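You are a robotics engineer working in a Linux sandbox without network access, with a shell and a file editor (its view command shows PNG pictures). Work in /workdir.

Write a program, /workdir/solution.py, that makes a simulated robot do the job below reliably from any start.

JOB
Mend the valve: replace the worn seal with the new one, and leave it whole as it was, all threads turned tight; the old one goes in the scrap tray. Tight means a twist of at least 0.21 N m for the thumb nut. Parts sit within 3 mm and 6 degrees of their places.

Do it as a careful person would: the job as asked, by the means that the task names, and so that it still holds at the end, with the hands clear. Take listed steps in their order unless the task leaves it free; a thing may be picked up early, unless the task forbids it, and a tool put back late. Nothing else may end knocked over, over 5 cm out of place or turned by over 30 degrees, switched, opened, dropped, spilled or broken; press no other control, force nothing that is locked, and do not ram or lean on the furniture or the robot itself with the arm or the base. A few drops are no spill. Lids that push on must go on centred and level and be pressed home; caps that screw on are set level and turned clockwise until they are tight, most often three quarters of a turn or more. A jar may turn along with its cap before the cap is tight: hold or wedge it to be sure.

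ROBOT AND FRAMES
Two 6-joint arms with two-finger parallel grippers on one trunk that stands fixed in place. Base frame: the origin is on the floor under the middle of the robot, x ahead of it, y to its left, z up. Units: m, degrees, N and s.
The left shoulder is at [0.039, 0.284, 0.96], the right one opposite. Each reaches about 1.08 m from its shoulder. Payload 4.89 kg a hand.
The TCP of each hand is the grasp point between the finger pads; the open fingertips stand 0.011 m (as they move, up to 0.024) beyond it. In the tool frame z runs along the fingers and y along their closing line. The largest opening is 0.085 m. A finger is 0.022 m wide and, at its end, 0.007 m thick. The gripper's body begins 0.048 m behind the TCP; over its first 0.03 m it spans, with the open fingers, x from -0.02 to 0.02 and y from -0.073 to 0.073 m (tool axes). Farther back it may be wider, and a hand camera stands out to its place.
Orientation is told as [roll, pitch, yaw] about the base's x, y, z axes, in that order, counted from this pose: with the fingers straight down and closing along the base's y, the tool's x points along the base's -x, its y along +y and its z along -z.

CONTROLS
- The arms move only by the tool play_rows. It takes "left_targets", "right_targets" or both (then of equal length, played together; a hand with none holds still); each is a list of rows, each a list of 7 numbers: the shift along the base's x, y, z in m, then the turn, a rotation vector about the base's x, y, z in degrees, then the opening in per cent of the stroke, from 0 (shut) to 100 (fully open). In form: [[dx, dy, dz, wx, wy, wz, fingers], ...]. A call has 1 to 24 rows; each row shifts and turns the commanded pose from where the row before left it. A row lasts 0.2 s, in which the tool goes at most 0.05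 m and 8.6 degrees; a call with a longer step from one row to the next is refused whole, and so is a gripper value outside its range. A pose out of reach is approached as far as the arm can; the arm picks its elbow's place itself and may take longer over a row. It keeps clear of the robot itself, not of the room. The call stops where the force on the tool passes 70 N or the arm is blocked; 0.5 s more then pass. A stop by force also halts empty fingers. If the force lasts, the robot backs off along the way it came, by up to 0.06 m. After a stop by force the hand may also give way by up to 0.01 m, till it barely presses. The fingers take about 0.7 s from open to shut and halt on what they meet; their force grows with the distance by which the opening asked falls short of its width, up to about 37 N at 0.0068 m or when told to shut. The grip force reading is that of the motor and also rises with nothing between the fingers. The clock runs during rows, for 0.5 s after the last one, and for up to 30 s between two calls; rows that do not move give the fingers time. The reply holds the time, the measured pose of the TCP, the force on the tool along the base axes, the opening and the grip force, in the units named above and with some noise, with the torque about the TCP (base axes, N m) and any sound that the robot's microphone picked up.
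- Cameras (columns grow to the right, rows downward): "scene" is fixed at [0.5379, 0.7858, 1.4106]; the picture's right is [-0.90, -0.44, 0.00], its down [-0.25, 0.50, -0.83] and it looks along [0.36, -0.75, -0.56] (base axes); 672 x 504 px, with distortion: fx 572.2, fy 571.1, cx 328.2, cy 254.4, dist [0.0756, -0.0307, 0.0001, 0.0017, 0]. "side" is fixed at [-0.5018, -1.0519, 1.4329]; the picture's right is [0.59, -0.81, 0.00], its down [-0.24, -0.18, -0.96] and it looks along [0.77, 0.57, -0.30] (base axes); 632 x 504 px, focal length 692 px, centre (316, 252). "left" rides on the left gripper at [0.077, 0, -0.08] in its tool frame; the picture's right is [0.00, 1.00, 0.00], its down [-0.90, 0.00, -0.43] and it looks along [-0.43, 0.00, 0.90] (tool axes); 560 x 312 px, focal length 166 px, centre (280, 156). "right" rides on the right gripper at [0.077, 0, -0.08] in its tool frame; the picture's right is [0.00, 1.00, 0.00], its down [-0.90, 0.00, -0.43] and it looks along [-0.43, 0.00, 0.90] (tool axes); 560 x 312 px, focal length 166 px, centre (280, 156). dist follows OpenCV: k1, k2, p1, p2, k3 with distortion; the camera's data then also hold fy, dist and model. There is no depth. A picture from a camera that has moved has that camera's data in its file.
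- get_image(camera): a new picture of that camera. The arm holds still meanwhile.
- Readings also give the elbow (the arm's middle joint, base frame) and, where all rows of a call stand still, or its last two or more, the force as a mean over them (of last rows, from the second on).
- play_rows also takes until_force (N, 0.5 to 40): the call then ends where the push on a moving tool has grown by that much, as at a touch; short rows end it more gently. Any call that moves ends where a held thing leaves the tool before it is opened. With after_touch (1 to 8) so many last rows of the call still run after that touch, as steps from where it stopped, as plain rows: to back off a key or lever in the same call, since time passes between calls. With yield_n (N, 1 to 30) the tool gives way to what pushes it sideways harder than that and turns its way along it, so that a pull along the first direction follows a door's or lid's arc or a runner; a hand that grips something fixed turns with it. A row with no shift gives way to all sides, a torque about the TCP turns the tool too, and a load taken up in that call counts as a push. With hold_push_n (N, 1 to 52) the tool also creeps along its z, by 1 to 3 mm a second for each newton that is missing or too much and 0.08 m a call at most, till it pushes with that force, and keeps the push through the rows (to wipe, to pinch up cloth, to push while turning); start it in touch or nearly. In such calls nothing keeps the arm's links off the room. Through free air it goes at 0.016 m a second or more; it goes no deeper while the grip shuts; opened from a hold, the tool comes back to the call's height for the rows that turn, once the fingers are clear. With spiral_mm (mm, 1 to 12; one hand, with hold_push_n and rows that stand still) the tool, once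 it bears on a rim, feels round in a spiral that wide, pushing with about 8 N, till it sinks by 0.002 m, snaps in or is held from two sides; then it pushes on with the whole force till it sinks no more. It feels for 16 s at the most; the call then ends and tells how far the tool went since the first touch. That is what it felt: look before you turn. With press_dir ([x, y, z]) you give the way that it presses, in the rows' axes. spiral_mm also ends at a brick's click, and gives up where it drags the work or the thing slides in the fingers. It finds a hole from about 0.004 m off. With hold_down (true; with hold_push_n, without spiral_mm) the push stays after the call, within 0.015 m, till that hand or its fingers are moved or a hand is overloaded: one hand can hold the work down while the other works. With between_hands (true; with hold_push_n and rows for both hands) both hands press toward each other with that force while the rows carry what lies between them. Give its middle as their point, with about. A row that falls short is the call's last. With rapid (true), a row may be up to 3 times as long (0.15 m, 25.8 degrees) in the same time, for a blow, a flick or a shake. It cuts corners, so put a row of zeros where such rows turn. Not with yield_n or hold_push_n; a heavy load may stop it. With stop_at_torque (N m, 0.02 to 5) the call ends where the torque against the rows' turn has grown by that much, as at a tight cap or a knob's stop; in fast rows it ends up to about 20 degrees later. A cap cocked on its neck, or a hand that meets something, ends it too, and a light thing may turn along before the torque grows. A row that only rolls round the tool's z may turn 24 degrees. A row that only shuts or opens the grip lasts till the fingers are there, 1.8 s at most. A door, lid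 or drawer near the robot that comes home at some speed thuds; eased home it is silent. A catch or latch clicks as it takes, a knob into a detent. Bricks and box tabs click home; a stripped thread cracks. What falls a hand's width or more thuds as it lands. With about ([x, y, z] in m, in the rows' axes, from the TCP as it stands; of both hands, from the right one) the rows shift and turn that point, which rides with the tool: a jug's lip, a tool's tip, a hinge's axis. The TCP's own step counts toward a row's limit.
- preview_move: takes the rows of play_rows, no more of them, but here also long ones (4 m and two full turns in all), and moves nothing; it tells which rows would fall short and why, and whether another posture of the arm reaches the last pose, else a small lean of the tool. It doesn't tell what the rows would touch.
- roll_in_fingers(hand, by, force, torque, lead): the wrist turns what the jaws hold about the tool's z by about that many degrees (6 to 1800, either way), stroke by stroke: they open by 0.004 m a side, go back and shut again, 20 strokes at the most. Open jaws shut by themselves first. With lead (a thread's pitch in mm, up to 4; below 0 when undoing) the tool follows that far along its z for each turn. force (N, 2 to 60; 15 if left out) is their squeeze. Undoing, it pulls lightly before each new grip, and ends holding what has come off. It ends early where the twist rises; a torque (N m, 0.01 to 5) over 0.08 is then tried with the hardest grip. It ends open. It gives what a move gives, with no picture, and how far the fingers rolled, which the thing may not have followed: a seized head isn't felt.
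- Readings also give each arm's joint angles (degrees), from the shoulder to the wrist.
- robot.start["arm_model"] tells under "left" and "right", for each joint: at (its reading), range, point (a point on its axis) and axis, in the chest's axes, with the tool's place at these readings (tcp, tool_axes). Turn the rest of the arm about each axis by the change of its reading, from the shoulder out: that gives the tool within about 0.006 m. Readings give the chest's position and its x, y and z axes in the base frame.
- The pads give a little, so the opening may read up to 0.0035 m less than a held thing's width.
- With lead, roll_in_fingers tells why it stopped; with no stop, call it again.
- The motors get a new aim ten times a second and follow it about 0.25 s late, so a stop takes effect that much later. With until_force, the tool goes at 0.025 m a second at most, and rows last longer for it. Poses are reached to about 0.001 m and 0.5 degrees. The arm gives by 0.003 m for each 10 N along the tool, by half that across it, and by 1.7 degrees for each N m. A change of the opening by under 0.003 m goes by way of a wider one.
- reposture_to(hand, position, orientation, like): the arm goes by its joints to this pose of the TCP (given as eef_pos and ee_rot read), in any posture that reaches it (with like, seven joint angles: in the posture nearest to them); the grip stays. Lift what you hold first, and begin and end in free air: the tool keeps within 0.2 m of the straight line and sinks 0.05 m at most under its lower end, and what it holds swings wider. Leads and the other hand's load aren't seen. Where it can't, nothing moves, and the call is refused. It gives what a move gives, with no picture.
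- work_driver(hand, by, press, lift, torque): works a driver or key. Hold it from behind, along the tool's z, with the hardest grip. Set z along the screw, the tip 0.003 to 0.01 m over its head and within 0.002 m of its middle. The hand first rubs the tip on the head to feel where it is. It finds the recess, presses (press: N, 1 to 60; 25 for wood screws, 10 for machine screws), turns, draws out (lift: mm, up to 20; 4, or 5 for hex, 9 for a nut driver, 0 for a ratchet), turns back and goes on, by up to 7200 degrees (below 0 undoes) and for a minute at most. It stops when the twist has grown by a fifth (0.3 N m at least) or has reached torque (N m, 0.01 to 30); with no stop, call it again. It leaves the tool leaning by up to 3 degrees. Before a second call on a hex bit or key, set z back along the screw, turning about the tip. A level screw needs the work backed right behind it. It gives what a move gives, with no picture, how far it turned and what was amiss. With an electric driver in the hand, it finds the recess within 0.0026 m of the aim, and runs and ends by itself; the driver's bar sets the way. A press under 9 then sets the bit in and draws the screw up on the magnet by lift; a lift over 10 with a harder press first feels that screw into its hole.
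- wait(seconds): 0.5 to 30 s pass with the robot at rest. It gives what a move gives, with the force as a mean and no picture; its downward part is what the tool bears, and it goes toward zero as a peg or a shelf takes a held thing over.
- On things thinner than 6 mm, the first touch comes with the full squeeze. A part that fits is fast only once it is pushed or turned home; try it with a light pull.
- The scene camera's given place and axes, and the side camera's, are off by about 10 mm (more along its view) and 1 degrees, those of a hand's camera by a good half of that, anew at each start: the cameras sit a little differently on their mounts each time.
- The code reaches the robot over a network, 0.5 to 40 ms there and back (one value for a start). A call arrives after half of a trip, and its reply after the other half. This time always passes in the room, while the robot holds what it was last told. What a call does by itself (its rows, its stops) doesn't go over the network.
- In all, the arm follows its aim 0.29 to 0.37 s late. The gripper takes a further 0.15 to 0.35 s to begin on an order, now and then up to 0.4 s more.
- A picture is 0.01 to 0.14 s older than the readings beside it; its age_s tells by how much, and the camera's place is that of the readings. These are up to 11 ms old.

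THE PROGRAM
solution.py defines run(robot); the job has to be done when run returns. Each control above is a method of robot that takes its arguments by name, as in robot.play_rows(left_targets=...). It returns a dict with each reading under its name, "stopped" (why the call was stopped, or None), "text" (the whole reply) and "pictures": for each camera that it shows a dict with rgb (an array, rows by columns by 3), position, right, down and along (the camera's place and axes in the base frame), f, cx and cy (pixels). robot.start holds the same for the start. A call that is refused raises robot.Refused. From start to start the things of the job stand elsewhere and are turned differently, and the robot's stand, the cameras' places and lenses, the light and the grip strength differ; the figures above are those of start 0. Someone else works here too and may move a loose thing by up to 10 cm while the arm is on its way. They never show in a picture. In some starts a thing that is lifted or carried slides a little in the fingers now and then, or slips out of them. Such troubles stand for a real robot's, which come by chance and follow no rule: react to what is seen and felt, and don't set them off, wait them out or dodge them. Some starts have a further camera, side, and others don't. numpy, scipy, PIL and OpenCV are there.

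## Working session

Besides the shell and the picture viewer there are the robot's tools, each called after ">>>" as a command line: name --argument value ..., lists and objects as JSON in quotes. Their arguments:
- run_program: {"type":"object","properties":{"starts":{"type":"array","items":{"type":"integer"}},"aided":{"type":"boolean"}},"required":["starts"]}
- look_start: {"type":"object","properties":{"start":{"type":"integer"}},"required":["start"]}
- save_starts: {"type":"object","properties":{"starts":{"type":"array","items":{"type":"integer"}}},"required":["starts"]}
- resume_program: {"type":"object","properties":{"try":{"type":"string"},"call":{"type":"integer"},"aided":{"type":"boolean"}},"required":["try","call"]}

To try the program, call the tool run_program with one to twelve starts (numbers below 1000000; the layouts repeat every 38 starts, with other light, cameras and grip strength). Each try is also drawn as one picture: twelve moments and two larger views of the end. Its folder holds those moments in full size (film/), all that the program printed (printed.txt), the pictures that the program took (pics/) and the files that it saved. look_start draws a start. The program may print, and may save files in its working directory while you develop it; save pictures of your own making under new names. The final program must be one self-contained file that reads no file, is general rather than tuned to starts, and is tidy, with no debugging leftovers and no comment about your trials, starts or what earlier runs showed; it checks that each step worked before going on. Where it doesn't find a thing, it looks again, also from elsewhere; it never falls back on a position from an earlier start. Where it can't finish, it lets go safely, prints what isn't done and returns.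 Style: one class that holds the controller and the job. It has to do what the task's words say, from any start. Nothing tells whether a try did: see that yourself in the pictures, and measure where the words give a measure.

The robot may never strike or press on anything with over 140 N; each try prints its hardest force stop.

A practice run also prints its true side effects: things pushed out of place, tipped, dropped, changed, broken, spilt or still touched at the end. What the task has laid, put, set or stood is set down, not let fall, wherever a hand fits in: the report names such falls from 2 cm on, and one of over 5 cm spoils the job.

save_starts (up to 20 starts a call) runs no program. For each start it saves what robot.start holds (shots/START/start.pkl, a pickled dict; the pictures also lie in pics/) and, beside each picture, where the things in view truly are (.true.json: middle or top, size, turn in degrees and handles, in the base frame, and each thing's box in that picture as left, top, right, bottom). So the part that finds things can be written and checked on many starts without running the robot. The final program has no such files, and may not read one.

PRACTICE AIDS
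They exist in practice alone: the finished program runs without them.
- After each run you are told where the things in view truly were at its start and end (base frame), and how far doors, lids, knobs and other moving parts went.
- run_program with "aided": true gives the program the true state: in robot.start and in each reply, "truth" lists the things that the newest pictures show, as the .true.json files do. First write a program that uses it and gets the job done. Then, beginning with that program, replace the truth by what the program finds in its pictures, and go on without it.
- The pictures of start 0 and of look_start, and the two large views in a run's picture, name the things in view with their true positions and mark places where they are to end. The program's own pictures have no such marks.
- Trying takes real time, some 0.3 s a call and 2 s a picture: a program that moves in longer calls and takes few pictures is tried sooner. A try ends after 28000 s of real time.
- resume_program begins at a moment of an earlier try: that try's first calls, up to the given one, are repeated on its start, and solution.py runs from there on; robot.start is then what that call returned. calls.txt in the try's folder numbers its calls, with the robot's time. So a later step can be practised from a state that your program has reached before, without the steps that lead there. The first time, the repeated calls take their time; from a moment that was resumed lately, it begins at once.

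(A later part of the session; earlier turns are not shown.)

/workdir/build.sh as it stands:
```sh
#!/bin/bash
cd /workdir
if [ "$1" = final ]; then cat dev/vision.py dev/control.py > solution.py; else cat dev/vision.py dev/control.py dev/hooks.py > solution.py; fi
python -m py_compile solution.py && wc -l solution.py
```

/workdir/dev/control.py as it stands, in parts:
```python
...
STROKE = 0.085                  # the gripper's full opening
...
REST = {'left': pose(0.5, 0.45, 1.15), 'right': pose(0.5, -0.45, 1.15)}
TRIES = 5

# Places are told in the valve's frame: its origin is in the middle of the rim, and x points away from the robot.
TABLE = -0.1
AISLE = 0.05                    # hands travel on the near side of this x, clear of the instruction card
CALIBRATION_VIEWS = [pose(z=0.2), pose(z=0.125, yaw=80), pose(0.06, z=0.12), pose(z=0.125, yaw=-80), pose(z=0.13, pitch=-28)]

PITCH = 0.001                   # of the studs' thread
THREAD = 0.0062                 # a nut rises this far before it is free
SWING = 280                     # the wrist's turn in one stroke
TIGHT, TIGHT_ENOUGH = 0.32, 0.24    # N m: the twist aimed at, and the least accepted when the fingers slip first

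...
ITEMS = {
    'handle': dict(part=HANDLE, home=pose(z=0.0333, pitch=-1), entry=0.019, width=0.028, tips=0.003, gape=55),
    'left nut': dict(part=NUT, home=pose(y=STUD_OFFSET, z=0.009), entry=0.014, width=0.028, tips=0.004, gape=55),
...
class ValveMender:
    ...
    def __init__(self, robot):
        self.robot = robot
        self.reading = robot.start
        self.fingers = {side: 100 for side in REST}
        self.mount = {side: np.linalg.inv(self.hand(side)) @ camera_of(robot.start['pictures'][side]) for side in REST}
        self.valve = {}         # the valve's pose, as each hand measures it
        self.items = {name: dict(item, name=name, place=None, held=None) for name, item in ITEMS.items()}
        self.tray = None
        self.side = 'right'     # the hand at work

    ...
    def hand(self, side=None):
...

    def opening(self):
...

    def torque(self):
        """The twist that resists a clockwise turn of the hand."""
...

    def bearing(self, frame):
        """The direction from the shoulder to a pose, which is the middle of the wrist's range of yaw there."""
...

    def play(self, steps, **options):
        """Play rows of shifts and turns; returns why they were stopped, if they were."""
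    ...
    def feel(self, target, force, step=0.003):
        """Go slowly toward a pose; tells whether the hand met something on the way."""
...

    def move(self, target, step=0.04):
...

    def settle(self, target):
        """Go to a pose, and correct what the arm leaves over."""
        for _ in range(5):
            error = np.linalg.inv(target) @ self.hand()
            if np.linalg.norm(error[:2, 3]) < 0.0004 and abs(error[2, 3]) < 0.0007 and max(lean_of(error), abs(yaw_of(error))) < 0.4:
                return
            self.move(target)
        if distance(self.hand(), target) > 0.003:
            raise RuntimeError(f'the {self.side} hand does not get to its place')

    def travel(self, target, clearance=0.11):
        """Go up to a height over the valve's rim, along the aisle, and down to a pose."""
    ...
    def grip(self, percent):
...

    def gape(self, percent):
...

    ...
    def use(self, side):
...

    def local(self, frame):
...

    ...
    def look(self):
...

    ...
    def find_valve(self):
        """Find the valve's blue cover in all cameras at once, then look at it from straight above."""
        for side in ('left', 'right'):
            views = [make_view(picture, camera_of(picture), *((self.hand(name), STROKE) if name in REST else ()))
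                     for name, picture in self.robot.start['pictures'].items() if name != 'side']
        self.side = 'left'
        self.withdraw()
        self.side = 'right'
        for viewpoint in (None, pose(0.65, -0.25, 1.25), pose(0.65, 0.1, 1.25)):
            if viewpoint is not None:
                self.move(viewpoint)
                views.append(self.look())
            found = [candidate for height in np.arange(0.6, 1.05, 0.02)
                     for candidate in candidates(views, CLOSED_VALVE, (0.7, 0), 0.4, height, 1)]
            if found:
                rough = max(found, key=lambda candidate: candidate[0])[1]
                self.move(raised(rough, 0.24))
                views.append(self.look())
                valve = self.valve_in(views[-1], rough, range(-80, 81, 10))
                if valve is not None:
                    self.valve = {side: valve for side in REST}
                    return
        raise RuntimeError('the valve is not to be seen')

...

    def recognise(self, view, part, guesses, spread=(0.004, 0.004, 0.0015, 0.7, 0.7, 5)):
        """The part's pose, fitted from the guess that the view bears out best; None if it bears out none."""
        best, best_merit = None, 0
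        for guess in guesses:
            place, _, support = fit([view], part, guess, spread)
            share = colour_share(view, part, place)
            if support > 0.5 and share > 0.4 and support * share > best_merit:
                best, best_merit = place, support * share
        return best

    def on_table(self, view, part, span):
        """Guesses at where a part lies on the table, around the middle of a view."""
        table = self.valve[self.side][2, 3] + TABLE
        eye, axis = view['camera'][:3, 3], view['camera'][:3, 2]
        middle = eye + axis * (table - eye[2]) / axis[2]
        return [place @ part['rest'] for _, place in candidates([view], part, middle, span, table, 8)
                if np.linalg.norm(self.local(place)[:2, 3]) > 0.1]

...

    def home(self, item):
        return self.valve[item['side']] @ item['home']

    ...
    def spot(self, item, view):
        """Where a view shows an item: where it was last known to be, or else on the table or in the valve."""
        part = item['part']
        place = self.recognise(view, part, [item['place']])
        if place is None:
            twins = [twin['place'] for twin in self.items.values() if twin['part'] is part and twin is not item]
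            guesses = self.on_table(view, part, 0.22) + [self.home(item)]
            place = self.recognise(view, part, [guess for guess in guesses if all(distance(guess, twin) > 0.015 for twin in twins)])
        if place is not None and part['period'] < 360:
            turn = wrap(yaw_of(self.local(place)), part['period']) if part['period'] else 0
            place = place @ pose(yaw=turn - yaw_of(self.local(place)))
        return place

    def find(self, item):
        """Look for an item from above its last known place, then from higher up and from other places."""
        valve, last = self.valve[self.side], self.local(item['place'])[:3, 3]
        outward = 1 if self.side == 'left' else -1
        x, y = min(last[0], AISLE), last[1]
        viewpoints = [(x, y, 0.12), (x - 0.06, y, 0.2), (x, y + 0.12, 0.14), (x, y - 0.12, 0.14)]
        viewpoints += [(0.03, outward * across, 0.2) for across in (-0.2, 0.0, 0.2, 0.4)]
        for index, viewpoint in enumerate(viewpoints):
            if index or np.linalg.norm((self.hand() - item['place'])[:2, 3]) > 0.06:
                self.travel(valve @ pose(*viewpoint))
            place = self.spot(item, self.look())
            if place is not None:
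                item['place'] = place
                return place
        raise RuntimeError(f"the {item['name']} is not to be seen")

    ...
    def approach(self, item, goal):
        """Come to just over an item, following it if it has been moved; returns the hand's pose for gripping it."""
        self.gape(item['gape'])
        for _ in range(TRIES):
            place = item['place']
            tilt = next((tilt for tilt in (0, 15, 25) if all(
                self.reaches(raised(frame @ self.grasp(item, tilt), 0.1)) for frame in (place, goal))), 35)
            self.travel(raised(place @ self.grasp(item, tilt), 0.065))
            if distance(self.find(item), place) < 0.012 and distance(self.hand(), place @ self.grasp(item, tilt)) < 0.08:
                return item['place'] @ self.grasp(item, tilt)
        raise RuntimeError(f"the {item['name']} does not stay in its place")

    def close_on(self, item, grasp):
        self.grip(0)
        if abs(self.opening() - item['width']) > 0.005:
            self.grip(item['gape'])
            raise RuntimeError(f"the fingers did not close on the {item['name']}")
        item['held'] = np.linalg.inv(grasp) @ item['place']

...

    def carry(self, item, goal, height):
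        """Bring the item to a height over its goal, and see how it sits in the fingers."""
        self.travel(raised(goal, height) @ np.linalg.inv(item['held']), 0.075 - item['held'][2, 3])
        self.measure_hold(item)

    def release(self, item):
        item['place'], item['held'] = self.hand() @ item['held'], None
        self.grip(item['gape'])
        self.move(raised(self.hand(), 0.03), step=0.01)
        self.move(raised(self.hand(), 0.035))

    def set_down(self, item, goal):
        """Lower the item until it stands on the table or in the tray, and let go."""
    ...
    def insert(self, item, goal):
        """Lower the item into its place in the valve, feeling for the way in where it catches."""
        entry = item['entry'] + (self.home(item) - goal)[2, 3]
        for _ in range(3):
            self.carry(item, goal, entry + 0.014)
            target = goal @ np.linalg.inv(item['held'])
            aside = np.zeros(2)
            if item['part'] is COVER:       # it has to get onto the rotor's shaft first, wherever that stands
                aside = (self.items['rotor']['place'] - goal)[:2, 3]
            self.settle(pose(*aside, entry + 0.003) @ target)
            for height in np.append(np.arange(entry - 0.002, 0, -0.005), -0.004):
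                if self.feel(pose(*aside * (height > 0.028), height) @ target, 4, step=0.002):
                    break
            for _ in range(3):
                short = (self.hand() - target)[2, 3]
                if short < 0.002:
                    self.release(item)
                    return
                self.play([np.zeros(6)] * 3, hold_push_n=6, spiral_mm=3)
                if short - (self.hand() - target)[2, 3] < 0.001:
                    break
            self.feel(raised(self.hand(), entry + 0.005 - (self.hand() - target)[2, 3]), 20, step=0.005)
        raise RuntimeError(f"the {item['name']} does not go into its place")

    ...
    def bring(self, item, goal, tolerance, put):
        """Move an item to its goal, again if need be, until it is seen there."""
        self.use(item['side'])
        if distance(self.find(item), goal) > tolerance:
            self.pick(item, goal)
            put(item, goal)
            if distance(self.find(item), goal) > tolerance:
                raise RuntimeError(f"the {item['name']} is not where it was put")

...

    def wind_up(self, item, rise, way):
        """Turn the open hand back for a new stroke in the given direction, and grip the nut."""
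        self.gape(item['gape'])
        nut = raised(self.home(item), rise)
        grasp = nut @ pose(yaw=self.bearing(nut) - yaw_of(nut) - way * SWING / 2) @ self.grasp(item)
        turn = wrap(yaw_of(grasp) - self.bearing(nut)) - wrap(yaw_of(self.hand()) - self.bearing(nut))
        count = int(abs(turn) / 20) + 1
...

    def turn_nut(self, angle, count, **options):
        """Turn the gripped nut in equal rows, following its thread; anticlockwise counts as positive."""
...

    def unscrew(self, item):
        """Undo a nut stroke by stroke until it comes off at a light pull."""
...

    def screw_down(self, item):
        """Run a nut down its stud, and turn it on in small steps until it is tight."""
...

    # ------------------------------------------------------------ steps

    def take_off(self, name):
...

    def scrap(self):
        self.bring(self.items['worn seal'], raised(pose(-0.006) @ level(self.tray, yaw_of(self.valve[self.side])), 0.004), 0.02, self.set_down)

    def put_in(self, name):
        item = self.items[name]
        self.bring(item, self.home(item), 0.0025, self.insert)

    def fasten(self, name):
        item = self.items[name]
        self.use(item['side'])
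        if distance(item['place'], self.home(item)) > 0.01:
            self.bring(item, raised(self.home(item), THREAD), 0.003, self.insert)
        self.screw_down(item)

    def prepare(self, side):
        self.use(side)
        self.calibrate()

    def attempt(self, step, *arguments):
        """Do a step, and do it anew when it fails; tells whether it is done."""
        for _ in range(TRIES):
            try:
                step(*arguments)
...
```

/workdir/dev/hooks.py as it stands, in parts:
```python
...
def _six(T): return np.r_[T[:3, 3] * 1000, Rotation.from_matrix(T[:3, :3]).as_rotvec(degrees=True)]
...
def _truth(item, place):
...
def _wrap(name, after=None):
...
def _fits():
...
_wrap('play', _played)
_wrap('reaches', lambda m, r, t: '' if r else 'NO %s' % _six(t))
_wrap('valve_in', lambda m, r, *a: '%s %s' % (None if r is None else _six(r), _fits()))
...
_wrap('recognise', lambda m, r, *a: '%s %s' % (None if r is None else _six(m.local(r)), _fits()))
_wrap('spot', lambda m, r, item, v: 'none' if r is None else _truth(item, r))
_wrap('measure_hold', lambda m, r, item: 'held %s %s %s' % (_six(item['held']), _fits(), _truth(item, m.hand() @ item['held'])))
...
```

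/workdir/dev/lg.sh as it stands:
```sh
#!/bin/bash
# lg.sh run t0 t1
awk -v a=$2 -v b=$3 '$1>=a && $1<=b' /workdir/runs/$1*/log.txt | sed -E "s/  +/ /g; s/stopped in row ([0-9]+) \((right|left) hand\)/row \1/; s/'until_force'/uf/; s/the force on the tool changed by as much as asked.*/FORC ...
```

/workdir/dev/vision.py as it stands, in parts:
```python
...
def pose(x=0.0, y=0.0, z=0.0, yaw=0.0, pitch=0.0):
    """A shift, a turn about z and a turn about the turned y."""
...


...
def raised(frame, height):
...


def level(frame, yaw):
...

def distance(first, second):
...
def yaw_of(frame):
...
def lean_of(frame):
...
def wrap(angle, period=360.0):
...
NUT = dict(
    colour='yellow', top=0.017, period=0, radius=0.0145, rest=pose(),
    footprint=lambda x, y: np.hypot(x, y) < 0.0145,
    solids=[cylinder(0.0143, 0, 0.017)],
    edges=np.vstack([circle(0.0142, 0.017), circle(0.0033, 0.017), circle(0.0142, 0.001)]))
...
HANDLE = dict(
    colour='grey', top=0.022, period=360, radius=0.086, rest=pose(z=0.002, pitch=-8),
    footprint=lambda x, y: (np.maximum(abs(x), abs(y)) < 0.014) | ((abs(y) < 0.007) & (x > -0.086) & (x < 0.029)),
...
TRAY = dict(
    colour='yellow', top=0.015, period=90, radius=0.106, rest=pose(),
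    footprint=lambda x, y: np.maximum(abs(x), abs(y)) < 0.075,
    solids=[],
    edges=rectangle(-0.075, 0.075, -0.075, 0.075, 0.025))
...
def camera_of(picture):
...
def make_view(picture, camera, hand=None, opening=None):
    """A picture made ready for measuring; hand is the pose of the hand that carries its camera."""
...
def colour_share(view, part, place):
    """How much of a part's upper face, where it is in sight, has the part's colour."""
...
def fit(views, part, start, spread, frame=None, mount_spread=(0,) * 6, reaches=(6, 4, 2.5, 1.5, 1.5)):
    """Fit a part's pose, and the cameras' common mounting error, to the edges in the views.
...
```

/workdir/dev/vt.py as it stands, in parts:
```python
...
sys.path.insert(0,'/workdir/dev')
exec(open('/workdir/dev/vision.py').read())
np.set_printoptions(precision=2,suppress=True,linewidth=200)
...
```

```bash
cd /workdir
python - <<'E'
s=open('/workdir/dev/control.py').read()
def rep(a,b):
    global s
    assert s.count(a)==1,(s.count(a),a)
    s=s.replace(a,b)
def between(a,b,new):
    global s
    i=s.index(a); j=s.index(b,i); s=s[:i]+new+s[j:]
rep("TIGHT, TIGHT_ENOUGH = 0.32, 0.24 ","TIGHT, TIGHT_ENOUGH = 0.31, 0.25 ")
rep("TRIES = 5\n","TRIES = 5\nHOVER = 0.075                   # the hand looks at a part from this far over its grip\n")
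rep("""        self.valve = {}  ""","""        self.first_views = [make_view(picture, camera_of(picture), *((self.hand(name), STROKE) if name in REST else ()))
                            for name, picture in robot.start['pictures'].items() if name != 'side']
        self.valve = {}  """)
between("        for _ in range(5):\n            error =","        if distance(self.hand(), target) > 0.003:",
"""        for _ in range(3):
            error = np.linalg.inv(target) @ self.hand()
            if np.abs(error[:3, 3]).max() < 0.0007 and max(lean_of(error), abs(yaw_of(error))) < 0.8:
                return
            self.move(target)
""")
between("        for side in ('left', 'right'):\n            views = [make_view","        for viewpoint in (None,","""        views = list(self.first_views)
        self.use('left')
        self.use('right')
""")
rep("""        self.side = 'right'     # the hand at work""","""        self.side = 'left'      # the hand at work""")
rep("""        self.use('left')
        self.use('right')
""","""        self.use('right')
""")
between("    def recognise(","    def on_table(",'''    def recognise(self, view, part, guesses):
        """The part's pose, fitted from the guess that the view bears out best; None if it bears out none."""
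        best, best_merit = None, 0
        for guess in guesses:
            place, _, support = fit([view], part, guess, (0.004, 0.004, 0.0015, 0.7, 0.7, 5))
            share = colour_share(view, part, place)
            if support > 0.5 and share > 0.5 and support * share > best_merit:
                best, best_merit = place, support * share
        return best

''')
between("        if place is not None and part['period'] < 360:","    def find(",'''        if place is None:
            return None
        yaw = wrap(yaw_of(self.local(place)), part['period']) if part['period'] else 0
        place = place @ pose(yaw=yaw - yaw_of(self.local(place)))
        for support in (item['home'], pose(z=TABLE) @ part['rest']):     # standing on either, its height is known
            if abs(self.local(place)[2, 3] - support[2, 3]) < (0.0015 if part is NUT else 0.0035):
                guess = self.valve[self.side] @ pose(*self.local(place)[:2, 3], 0, yaw) @ pose(z=support[2, 3], pitch=-lean_of(support))
                spread = (0.002, 0.002, 0, 0, 0, 2 if part['period'] else 0)
                return fit([view], part, guess, spread, frame=pose(*guess[:3, 3]), reaches=(3, 2, 1.5))[0]
        return place

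''')
rep("""            self.travel(raised(place @ self.grasp(item, tilt), 0.065))
            if distance(self.find(item), place) < 0.012 and distance(self.hand(), place @ self.grasp(item, tilt)) < 0.08:""",
"""            hover = raised(place @ self.grasp(item, tilt), HOVER)
            self.travel(hover)
            if distance(self.find(item), place) < 0.012 and distance(self.hand(), hover) < 0.01:""")
between("    def close_on(","    def carry(",'''    def close_on(self, item):
        self.grip(0)
        if abs(self.opening() - item['width']) > 0.004:
            self.grip(item['gape'])
            raise RuntimeError(f"the fingers did not close on the {item['name']}")

    def descend(self, item, grasp):
        """Bring the open fingers down round an item."""
        self.move(raised(grasp, 0.028), step=0.02)
        if self.feel(grasp, 6, step=0.005) and distance(self.hand(), grasp) > 0.003:
            raise RuntimeError(f"something is in the way of the {item['name']}")

    def pick(self, item, goal):
        grasp = self.approach(item, goal)
        self.descend(item, grasp)
        in_valve = distance(item['place'], self.home(item)) < 0.02
        if in_valve and item['part'] is NUT:
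            self.unscrew(item)
            return
        self.settle(grasp)
        if not in_valve:
            seen = self.recognise(self.look(), item['part'], [item['place']])
            if seen is None or distance(seen, item['place']) > 0.005:
                raise RuntimeError(f"the {item['name']} is no longer between the fingers")
        self.close_on(item)
        item['held'] = np.linalg.inv(grasp) @ item['place']
        if self.feel(raised(grasp, item['entry'] + 0.005 if in_valve else 0.01), 20, step=0.005):
            raise RuntimeError(f"the {item['name']} did not come away with the hand")

''')
rep("""        self.move(raised(self.hand(), 0.03), step=0.01)
        self.move(raised(self.hand(), 0.035))

    def set_down""","""        self.lift_clear()

    def lift_clear(self):
        self.play([[0, 0, rise, 0, 0, 0] for rise in (0.005, 0.01, 0.015, 0.02, 0.025)])

    def set_down""")
rep("""        if distance(self.find(item), goal) > tolerance:
            self.pick(item, goal)""","""        if distance(item['place'], goal) > tolerance or distance(self.find(item), goal) > tolerance:
            self.pick(item, goal)""")
between("    def wind_up(","    def turn_nut(",'''    def wrist(self):
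        """How far the hand is turned from the middle of its range."""
        return wrap(yaw_of(self.hand()) - self.bearing(self.hand()))

    def wind_up(self, item, rise, way):
        """Turn the open hand back for a new stroke in the given direction, and grip the nut."""
        self.gape(item['gape'])
        turn = -way * SWING / 2 - self.wrist()
        count = int(abs(turn) / 22) + 1
        self.play([[0, 0, 0, 0, 0, turn / count]] * count)
        self.settle(level(raised(self.home(item), rise), yaw_of(self.hand())) @ self.grasp(item))
        self.close_on(item)

''')
between("    def screw_down(","    # ------------------------------------------------------------ steps",'''    def tighten(self, item, rise):
        """Turn the gripped nut on in small steps until it is tight, slips or runs free; returns the twist reached."""
        twists, reached = [], 0
        while reached < TIGHT and len(twists) < (30 if reached > 0.1 else 8):
            if self.wrist() + SWING / 2 < (0 if twists else 50):
                self.wind_up(item, rise, -1)
            self.turn_nut(-4, 1)
            twists.append(self.torque())
            reached = max(reached, sum(twists[-3:]) / 3)
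        return reached

    def screw_down(self, item):
        """Run a nut down its stud, stroke by stroke, and tighten it; returns the twist reached."""
        rise = np.clip((item['place'] - self.home(item))[2, 3], 0, THREAD)
        self.descend(item, raised(self.home(item), rise) @ self.grasp(item))
        self.wind_up(item, rise, -1)
        seated, reached = rise < 0.0005, 0
        for _ in range(20):
            if seated:
                reached = self.tighten(item, rise)
                if reached > TIGHT_ENOUGH:
                    break
            if self.wrist() + SWING / 2 < 20:
                self.wind_up(item, rise, -1)
            if rise > THREAD - 0.002:
                self.play([[0, 0, -0.0006, 0, 0, 0]])       # a light push starts the thread
            before = self.wrist()
            room = before + SWING / 2
            stopped = self.turn_nut(-room, int(room / (20 if rise > 0.0015 else 12)) + 1, stop_at_torque=0.12)
            seated = bool(stopped) or self.torque() > 0.12
            rise = max(rise - PITCH * (before - self.wrist()) / 360, 0)
        self.turn_nut(1, 1)
        self.grip(item['gape'])
        self.lift_clear()
        return reached

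''')
between("    def scrap(","    def put_in(",'''    def scrap(self):
        item = self.items['worn seal']
        self.use(item['side'])
        self.find_tray()
        goal = level(self.tray, yaw_of(self.valve[self.side])) @ pose(-0.005, 0, TRAY_FLOOR)
        self.bring(item, goal, 0.02, self.set_down)
        self.find_tray()
        if np.abs(np.linalg.inv(self.tray) @ item['place'] - pose(z=TRAY_FLOOR))[:3, 3].max() > 0.022:
            raise RuntimeError('the worn seal is not in the tray')

''')
between("    def fasten(","    def prepare(",'''    def fasten(self, name):
        item = self.items[name]
        self.use(item['side'])
        home = self.home(item)
        if distance(item['place'], home) > 0.01 or distance(self.find(item), home) > 0.01:
            self.bring(item, raised(home, THREAD), 0.003, self.insert)
        reached = self.screw_down(item)
        item['place'] = home
        if distance(self.find(item), home) > 0.002:
            self.take_off(name)
            raise RuntimeError(f'the {name} did not run down onto the cover')
        if reached < TIGHT_ENOUGH:
            raise RuntimeError(f'the {name} does not get tight')

''')
rep("TABLE = -0.1\n","TABLE = -0.1\nTRAY_FLOOR = 0.004              # over the table\n")
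rep("    def home(self, item):",'''    def find_tray(self):
        """Look at the tray anew from the aisle."""
        y = self.local(self.tray)[1, 3]
        for viewpoint in (pose(AISLE, y, 0.15), pose(AISLE, y - 0.08, 0.2), pose(AISLE, y + 0.08, 0.25)):
            self.travel(self.valve[self.side] @ viewpoint)
            view = self.look()
            tray = self.recognise(view, TRAY, [self.tray] + self.on_table(view, TRAY, 0.35))
            if tray is not None:
                self.tray = tray
                return
        raise RuntimeError('the scrap tray is not to be seen')

    def home(self, item):''')
open('/workdir/dev/control.py','w').write(s)
s=open('/workdir/dev/vision.py').read()
rep("rest=pose(z=0.002, pitch=-8)","rest=pose(z=0.0015, pitch=-6.3)")
open('/workdir/dev/vision.py','w').write(s)
s=open('/workdir/dev/hooks.py').read()
rep("_wrap('reaches'","_wrap('tighten', lambda m, r, *a: 'reached %.2f' % r)\n_wrap('reaches'")
rep("'none' if r is None else _truth(item, r))","'none' if r is None else '%s %s %s' % (_six(m.local(r)), _truth(item, r), _fits()))")
open('/workdir/dev/hooks.py','w').write(s)
E
sed -i "s/home=pose(z=0.0333, pitch=-1)/home=pose(z=0.0333, pitch=-2)/" dev/control.py; ./build.sh
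```

```text
994 solution.py
```

>>> run_program --starts '[1,2,3,4,5,6,11,32]' --aided true

```text
start 1: the program ran to its end; ended at 1010 s after 680 calls; force stops 0; side effects: none; picture: runs/015_start1/film.png
truly, at the start (base frame, m): new seal middle [0.846, 0.307, 0.75], turned -158.0 degrees; valve cover middle [0.75, -0.05, 0.854], turned -90.0 degrees; valve handle middle [0.722, -0.05, 0.886], turned -90.0 degrees; thumb nut middle [0.75, 0.03, 0.857], turned -90.0 degrees; thumb nut middle [0.75, -0.13, 0.857], turned -90.0 degrees; scrap tray top [1.04, -0.38, 0.744], turned -90.0 degrees
truly, at the end (base frame, m): new seal middle [0.751, -0.051, 0.822], turned -150.0 degrees; valve rotor middle [0.75, -0.05, 0.855], turned -90.0 degrees; valve cover middle [0.75, -0.05, 0.854], turned -90.0 degrees; valve handle middle [0.617, -0.154, 0.753], turned 96.0 degrees; thumb nut middle [0.75, 0.03, 0.857], turned 103.0 degrees; thumb nut middle [0.75, -0.13, 0.857], turned 103.0 degrees; worn seal middle [1.035, -0.379, 0.754], turned -83.0 degrees; scrap tray top [1.04, -0.38, 0.744], turned -90.0 degrees
Trouble: the right nut is not where it was put.
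Trouble: the right hand was stopped (stopped in row 5 (right hand): the held thing left the tool; the commanded pose is now the measured one).
Trouble: the handle does not go into its place.
Trouble: the right hand was stopped (stopped in row 8 (right hand): the held thing left the tool; the commanded pose is now the measured one).
Trouble: the handle does not stay in its place.
Trouble: the handle does not stay in its place.
Not done: put on the handle.
time 1009.8 pictures 76

start 2: the program ran to its end; ended at 628 s after 442 calls; force stops 3, the hardest at 79 N; side effects: none; picture: runs/015_start2/film.png
truly, at the start (base frame, m): new seal middle [0.947, 0.36, 0.75], turned -137.0 degrees; valve cover middle [0.75, 0.0, 0.854], turned -90.0 degrees; valve handle middle [0.722, 0.0, 0.886], turned -90.0 degrees; thumb nut middle [0.75, 0.08, 0.857], turned -90.0 degrees; thumb nut middle [0.75, -0.08, 0.857], turned -90.0 degrees; scrap tray top [1.04, -0.33, 0.744], turned -90.0 degrees
truly, at the end (base frame, m): new seal middle [0.751, -0.001, 0.822], turned -150.0 degrees; valve rotor middle [0.751, 0.001, 0.857], turned -91.0 degrees; valve cover middle [0.751, 0.002, 0.867], turned -89.0 degrees; valve handle middle [0.692, -0.29, 0.751], turned -90.0 degrees; thumb nut middle [0.785, -0.185, 0.748], turned 157.0 degrees; thumb nut middle [0.72, -0.107, 0.76], turned 58.0 degrees; worn seal middle [1.04, -0.329, 0.754], turned -89.0 degrees; scrap tray top [1.039, -0.331, 0.744], turned -90.0 degrees
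Trouble: the worn seal does not come to stand.
Trouble: the right nut is not where it was put.
Trouble: something is in the way of the right nut.
Trouble: something is in the way of the right nut.
Trouble: the right hand was stopped (stopped in row 3 (right hand): the force on the tool passed its limit at 70 N (the readings are from after the stop); the commanded pose is now the measured one).
Trouble: something is in the way of the right nut.
Not done: screw down the right nut; screw down the left nut; put on the handle.
time 627.7 pictures 57

start 3: the program ran to its end; ended at 242 s after 170 calls; force stops 0; side effects: none; picture: runs/015_start3/film.png
truly, at the start (base frame, m): new seal middle [0.971, 0.446, 0.75], turned -67.0 degrees; valve cover middle [0.8, 0.05, 0.854], turned -90.0 degrees; valve handle middle [0.772, 0.05, 0.886], turned -90.0 degrees; thumb nut middle [0.8, 0.13, 0.857], turned -90.0 degrees; thumb nut middle [0.8, -0.03, 0.857], turned -90.0 degrees; scrap tray top [1.09, -0.28, 0.744], turned -90.0 degrees
truly, at the end (base frame, m): new seal middle [0.971, 0.446, 0.75], turned -67.0 degrees; valve rotor middle [0.8, 0.05, 0.855], turned -90.0 degrees; valve cover middle [0.8, 0.05, 0.855], turned -90.0 degrees; valve handle middle [0.738, -0.241, 0.751], turned -90.0 degrees; thumb nut middle [0.8, 0.13, 0.857], turned -90.0 degrees; thumb nut middle [0.76, -0.136, 0.748], turned 113.0 degrees; scrap tray top [1.09, -0.28, 0.744], turned -90.0 degrees
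Trouble: row 1 steps farther than a row can; nothing moved.
Trouble: row 1 steps farther than a row can; nothing moved.
Trouble: row 1 steps farther than a row can; nothing moved.
Trouble: row 1 steps farther than a row can; nothing moved.
Trouble: row 1 steps farther than a row can; nothing moved.
Not done: take off the left nut; take off the cover; take off the rotor; put the worn seal in the scrap tray; put in the new seal; put in the rotor; put in the cover; screw down the right nut; screw down the left nut; put on the handle.
time 241.5 pictures 24

start 4: the program ran to its end; ended at 839 s after 542 calls; force stops 0; side effects: none; picture: runs/015_start4/film.png
truly, at the start (base frame, m): new seal middle [0.789, 0.326, 0.75], turned 95.0 degrees; valve cover middle [0.75, 0.0, 0.854], turned -90.0 degrees; valve handle middle [0.722, 0.0, 0.886], turned -90.0 degrees; thumb nut middle [0.75, 0.08, 0.857], turned -90.0 degrees; thumb nut middle [0.75, -0.08, 0.857], turned -90.0 degrees; scrap tray top [1.04, -0.33, 0.744], turned -90.0 degrees
truly, at the end (base frame, m): new seal middle [0.75, 0.0, 0.822], turned 90.0 degrees; valve rotor middle [0.749, 0.0, 0.855], turned -90.0 degrees; valve cover middle [0.75, 0.0, 0.854], turned -90.0 degrees; valve handle middle [0.721, 0.0, 0.886], turned -90.0 degrees; thumb nut middle [0.75, 0.08, 0.857], turned 158.0 degrees; thumb nut middle [0.75, -0.08, 0.857], turned 143.0 degrees; worn seal middle [1.023, -0.332, 0.754], turned -90.0 degrees; scrap tray top [1.04, -0.33, 0.744], turned -90.0 degrees
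The valve is mended.
time 838.9 pictures 59

start 5: the program ran to its end; ended at 980 s after 620 calls; force stops 0; side effects: none; picture: runs/015_start5/film.png
truly, at the start (base frame, m): new seal middle [0.864, 0.19, 0.75], turned 112.0 degrees; valve cover middle [0.75, -0.1, 0.854], turned -90.0 degrees; valve handle middle [0.722, -0.1, 0.886], turned -90.0 degrees; thumb nut middle [0.75, -0.02, 0.857], turned -90.0 degrees; thumb nut middle [0.75, -0.18, 0.857], turned -90.0 degrees; scrap tray top [1.04, -0.43, 0.744], turned -90.0 degrees
truly, at the end (base frame, m): new seal middle [0.75, -0.1, 0.822], turned 89.0 degrees; valve rotor middle [0.749, -0.1, 0.855], turned -90.0 degrees; valve cover middle [0.749, -0.1, 0.854], turned -90.0 degrees; valve handle middle [0.721, -0.1, 0.886], turned -90.0 degrees; thumb nut middle [0.75, -0.02, 0.857], turned 167.0 degrees; thumb nut middle [0.75, -0.18, 0.857], turned 148.0 degrees; worn seal middle [1.038, -0.426, 0.754], turned -90.0 degrees; scrap tray top [1.039, -0.43, 0.744], turned -90.0 degrees
Trouble: the new seal is no longer between the fingers.
Trouble: the right nut is not where it was put.
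Trouble: the left nut is no longer between the fingers.
Trouble: the left nut is no longer between the fingers.
Trouble: the left nut is no longer between the fingers.
Trouble: the left nut is not where it was put.
The valve is mended.
time 980.3 pictures 71

start 6: the program ran to its end; ended at 271 s after 195 calls; force stops 0; side effects: none; picture: runs/015_start6/film.png
truly, at the start (base frame, m): new seal middle [0.874, 0.455, 0.75], turned 40.0 degrees; valve cover middle [0.8, 0.1, 0.854], turned -90.0 degrees; valve handle middle [0.772, 0.1, 0.886], turned -90.0 degrees; thumb nut middle [0.8, 0.18, 0.857], turned -90.0 degrees; thumb nut middle [0.8, 0.02, 0.857], turned -90.0 degrees; scrap tray top [1.09, -0.23, 0.744], turned -90.0 degrees
truly, at the end (base frame, m): new seal middle [0.874, 0.455, 0.75], turned 40.0 degrees; valve rotor middle [0.8, 0.099, 0.855], turned -90.0 degrees; valve cover middle [0.8, 0.1, 0.855], turned -90.0 degrees; valve handle middle [0.743, -0.192, 0.751], turned -90.0 degrees; thumb nut middle [0.8, 0.18, 0.857], turned -90.0 degrees; thumb nut middle [0.755, -0.088, 0.748], turned -58.0 degrees; scrap tray top [1.09, -0.23, 0.744], turned -90.0 degrees
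Trouble: row 1 steps farther than a row can; nothing moved.
Trouble: row 1 steps farther than a row can; nothing moved.
Trouble: row 1 steps farther than a row can; nothing moved.
Trouble: row 1 steps farther than a row can; nothing moved.
Trouble: row 1 steps farther than a row can; nothing moved.
Not done: take off the left nut; take off the cover; take off the rotor; put the worn seal in the scrap tray; put in the new seal; put in the rotor; put in the cover; screw down the right nut; screw down the left nut; put on the handle.
time 271.3 pictures 24

start 11: the program ran to its end; ended at 874 s after 567 calls; force stops 0; side effects: none; picture: runs/015_start11/film.png
truly, at the start (base frame, m): new seal middle [0.729, 0.357, 0.75], turned 128.0 degrees; valve cover middle [0.75, 0.0, 0.854], turned -90.0 degrees; valve handle middle [0.722, 0.0, 0.886], turned -90.0 degrees; thumb nut middle [0.75, 0.08, 0.857], turned -90.0 degrees; thumb nut middle [0.75, -0.08, 0.857], turned -90.0 degrees; scrap tray top [1.04, -0.33, 0.744], turned -90.0 degrees
truly, at the end (base frame, m): new seal middle [0.75, 0.0, 0.822], turned 152.0 degrees; valve rotor middle [0.75, 0.0, 0.855], turned -90.0 degrees; valve cover middle [0.75, 0.0, 0.854], turned -90.0 degrees; valve handle middle [0.722, 0.001, 0.886], turned -90.0 degrees; thumb nut middle [0.75, 0.08, 0.857], turned 151.0 degrees; thumb nut middle [0.75, -0.08, 0.857], turned 106.0 degrees; worn seal middle [1.034, -0.333, 0.754], turned -90.0 degrees; scrap tray top [1.04, -0.33, 0.744], turned -90.0 degrees
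Trouble: the left nut is not where it was put.
The valve is mended.
time 873.7 pictures 60

start 32: the program ran to its end; ended at 804 s after 532 calls; force stops 0; side effects: none; picture: runs/015_start32/film.png
truly, at the start (base frame, m): new seal middle [0.768, 0.131, 0.75], turned -129.0 degrees; valve cover middle [0.8, -0.1, 0.854], turned -90.0 degrees; valve handle middle [0.772, -0.1, 0.886], turned -90.0 degrees; thumb nut middle [0.8, -0.02, 0.857], turned -90.0 degrees; thumb nut middle [0.8, -0.18, 0.857], turned -90.0 degrees; scrap tray top [1.09, -0.43, 0.744], turned -90.0 degrees
truly, at the end (base frame, m): new seal middle [0.8, -0.101, 0.822], turned -150.0 degrees; valve rotor middle [0.8, -0.1, 0.855], turned -90.0 degrees; valve cover middle [0.8, -0.1, 0.854], turned -90.0 degrees; valve handle middle [0.773, -0.101, 0.886], turned -90.0 degrees; thumb nut middle [0.8, -0.02, 0.857], turned 107.0 degrees; thumb nut middle [0.8, -0.18, 0.857], turned 104.0 degrees; worn seal middle [1.087, -0.435, 0.754], turned -90.0 degrees; scrap tray top [1.09, -0.43, 0.744], turned -90.0 degrees
The valve is mended.
time 804.3 pictures 59
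```

```bash
cd /workdir; cp -r dev dev_bak2
for s in 1 2 5 11; do echo == $s; grep -n 'PRINT' runs/015_start$s/log.txt | cut -c1-120; done; dev/lg.sh 015_start3 225 236 | head -20
```

```text
== 1
476:  558.7  PRINT Trouble: the right nut is not where it was put.
658:  836.9  PRINT Trouble: the right hand was stopped (stopped in row 5 (right hand): the held thing left the tool; the
707:  920.8  PRINT Trouble: the handle does not go into its place.
734:  946.7  PRINT Trouble: the right hand was stopped (stopped in row 8 (right hand): the held thing left the tool; the
786:  974.5  PRINT Trouble: the handle does not stay in its place.
840: 1001.0  PRINT Trouble: the handle does not stay in its place.
847: 1009.8  PRINT Not done: put on the handle.
848: 1009.8  PRINT time 1009.8 pictures 76
== 2
299:  386.2  PRINT Trouble: the worn seal does not come to stand.
517:  601.7  PRINT Trouble: the right nut is not where it was put.
527:  605.6  PRINT Trouble: something is in the way of the right nut.
538:  611.6  PRINT Trouble: something is in the way of the right nut.
544:  615.5  PRINT Trouble: the right hand was stopped (stopped in row 3 (right hand): the force on the tool passed its 
555:  620.9  PRINT Trouble: something is in the way of the right nut.
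560:  627.7  PRINT Not done: screw down the right nut; screw down the left nut; put on the handle.
561:  627.7  PRINT time 627.7 pictures 57
== 5
347:  435.3  PRINT Trouble: the new seal is no longer between the fingers.
507:  619.6  PRINT Trouble: the right nut is not where it was put.
599:  766.7  PRINT Trouble: the left nut is no longer between the fingers.
614:  776.4  PRINT Trouble: the left nut is no longer between the fingers.
630:  786.8  PRINT Trouble: the left nut is no longer between the fingers.
663:  819.1  PRINT Trouble: the left nut is not where it was put.
771:  980.3  PRINT The valve is mended.
772:  980.3  PRINT time 980.3 pictures 71
== 11
577:  715.7  PRINT Trouble: the left nut is not where it was put.
690:  873.7  PRINT The valve is mended.
691:  873.7  PRINT time 873.7 pictures 60
 225.9 play 1 r [-6.3 79.4 112.7 0.2 -14.9 -0. ] F[-0.2,-0.3,0.0] T[-0.04,0.03,-0.02] op 46.5/0 
 225.9 LOOK 23
 225.9 recognise [-0.3 79.4 9.3 0. -0.1 -0. ] [(0.73,0.94)]
 225.9 spot left nut [-0.2 79.4 9. 0. 0. 0. ] truth [800. 130. 849.] yaw 0 tilt 0 err [-0.2 -0.9 -0.8] [0.73]
 227.2 play 3 r [-5.4 80.7 66.7 0.2 -15. -0. ] F[0.6,-0.4,0.0] T[0.01,0.0,0.03] op 46.5/0 
 229.0 play 6 {uf: 6} r [-6.1 78.9 37.8 -0.3 -14.7 0. ] F[-0.6,-0.3,-0.3] T[-0.03,0.0,-0.04] op 46.5/0 
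 229.0 > unscrew left nut
 229.0 PRINT Trouble: row 1 steps farther than a row can; nothing moved.
 229.0 > recover 
 230.7 play 5 r [-6.4 78.9 110. -0.3 -14.7 0. ] F[-0.2,-0.5,0.0] T[0.01,0.0,-0.02] op 46.5/0 
 230.7 > take_off left nut
 230.7 > pick left nut 
 230.7 reaches NO [799.8 129.1 975.2 0. 0. 0.1]
 231.6 play 1 r [-5.8 79.5 112.9 -0.1 -15.4 -0.1] F[0.3,-0.7,0.1] T[-0.02,-0.01,0.0] op 46.5/0 
 231.6 LOOK 24
 231.6 recognise [0. 79.3 9.1 0. -0.1 0. ] [(0.68,0.94)]
 231.6 spot left nut [0.1 79.3 9. 0. 0. 0. ] truth [800. 130. 849.] yaw 0 tilt 0 err [0.1 -1. -0.8] [0.69]
 232.9 play 3 r [-5.1 78.9 67.5 0.2 -15. -0. ] F[-0.2,0.5,1.1] T[-0.02,0.01,0.01] op 46.5/0 
 234.7 play 6 {uf: 6} r [-5. 79.9 36.1 0.2 -15. -0. ] F[0.5,-1.0,-0.3] T[-0.01,0.01,0.0] op 46.5/0 
 234.7 > unscrew left nut
```

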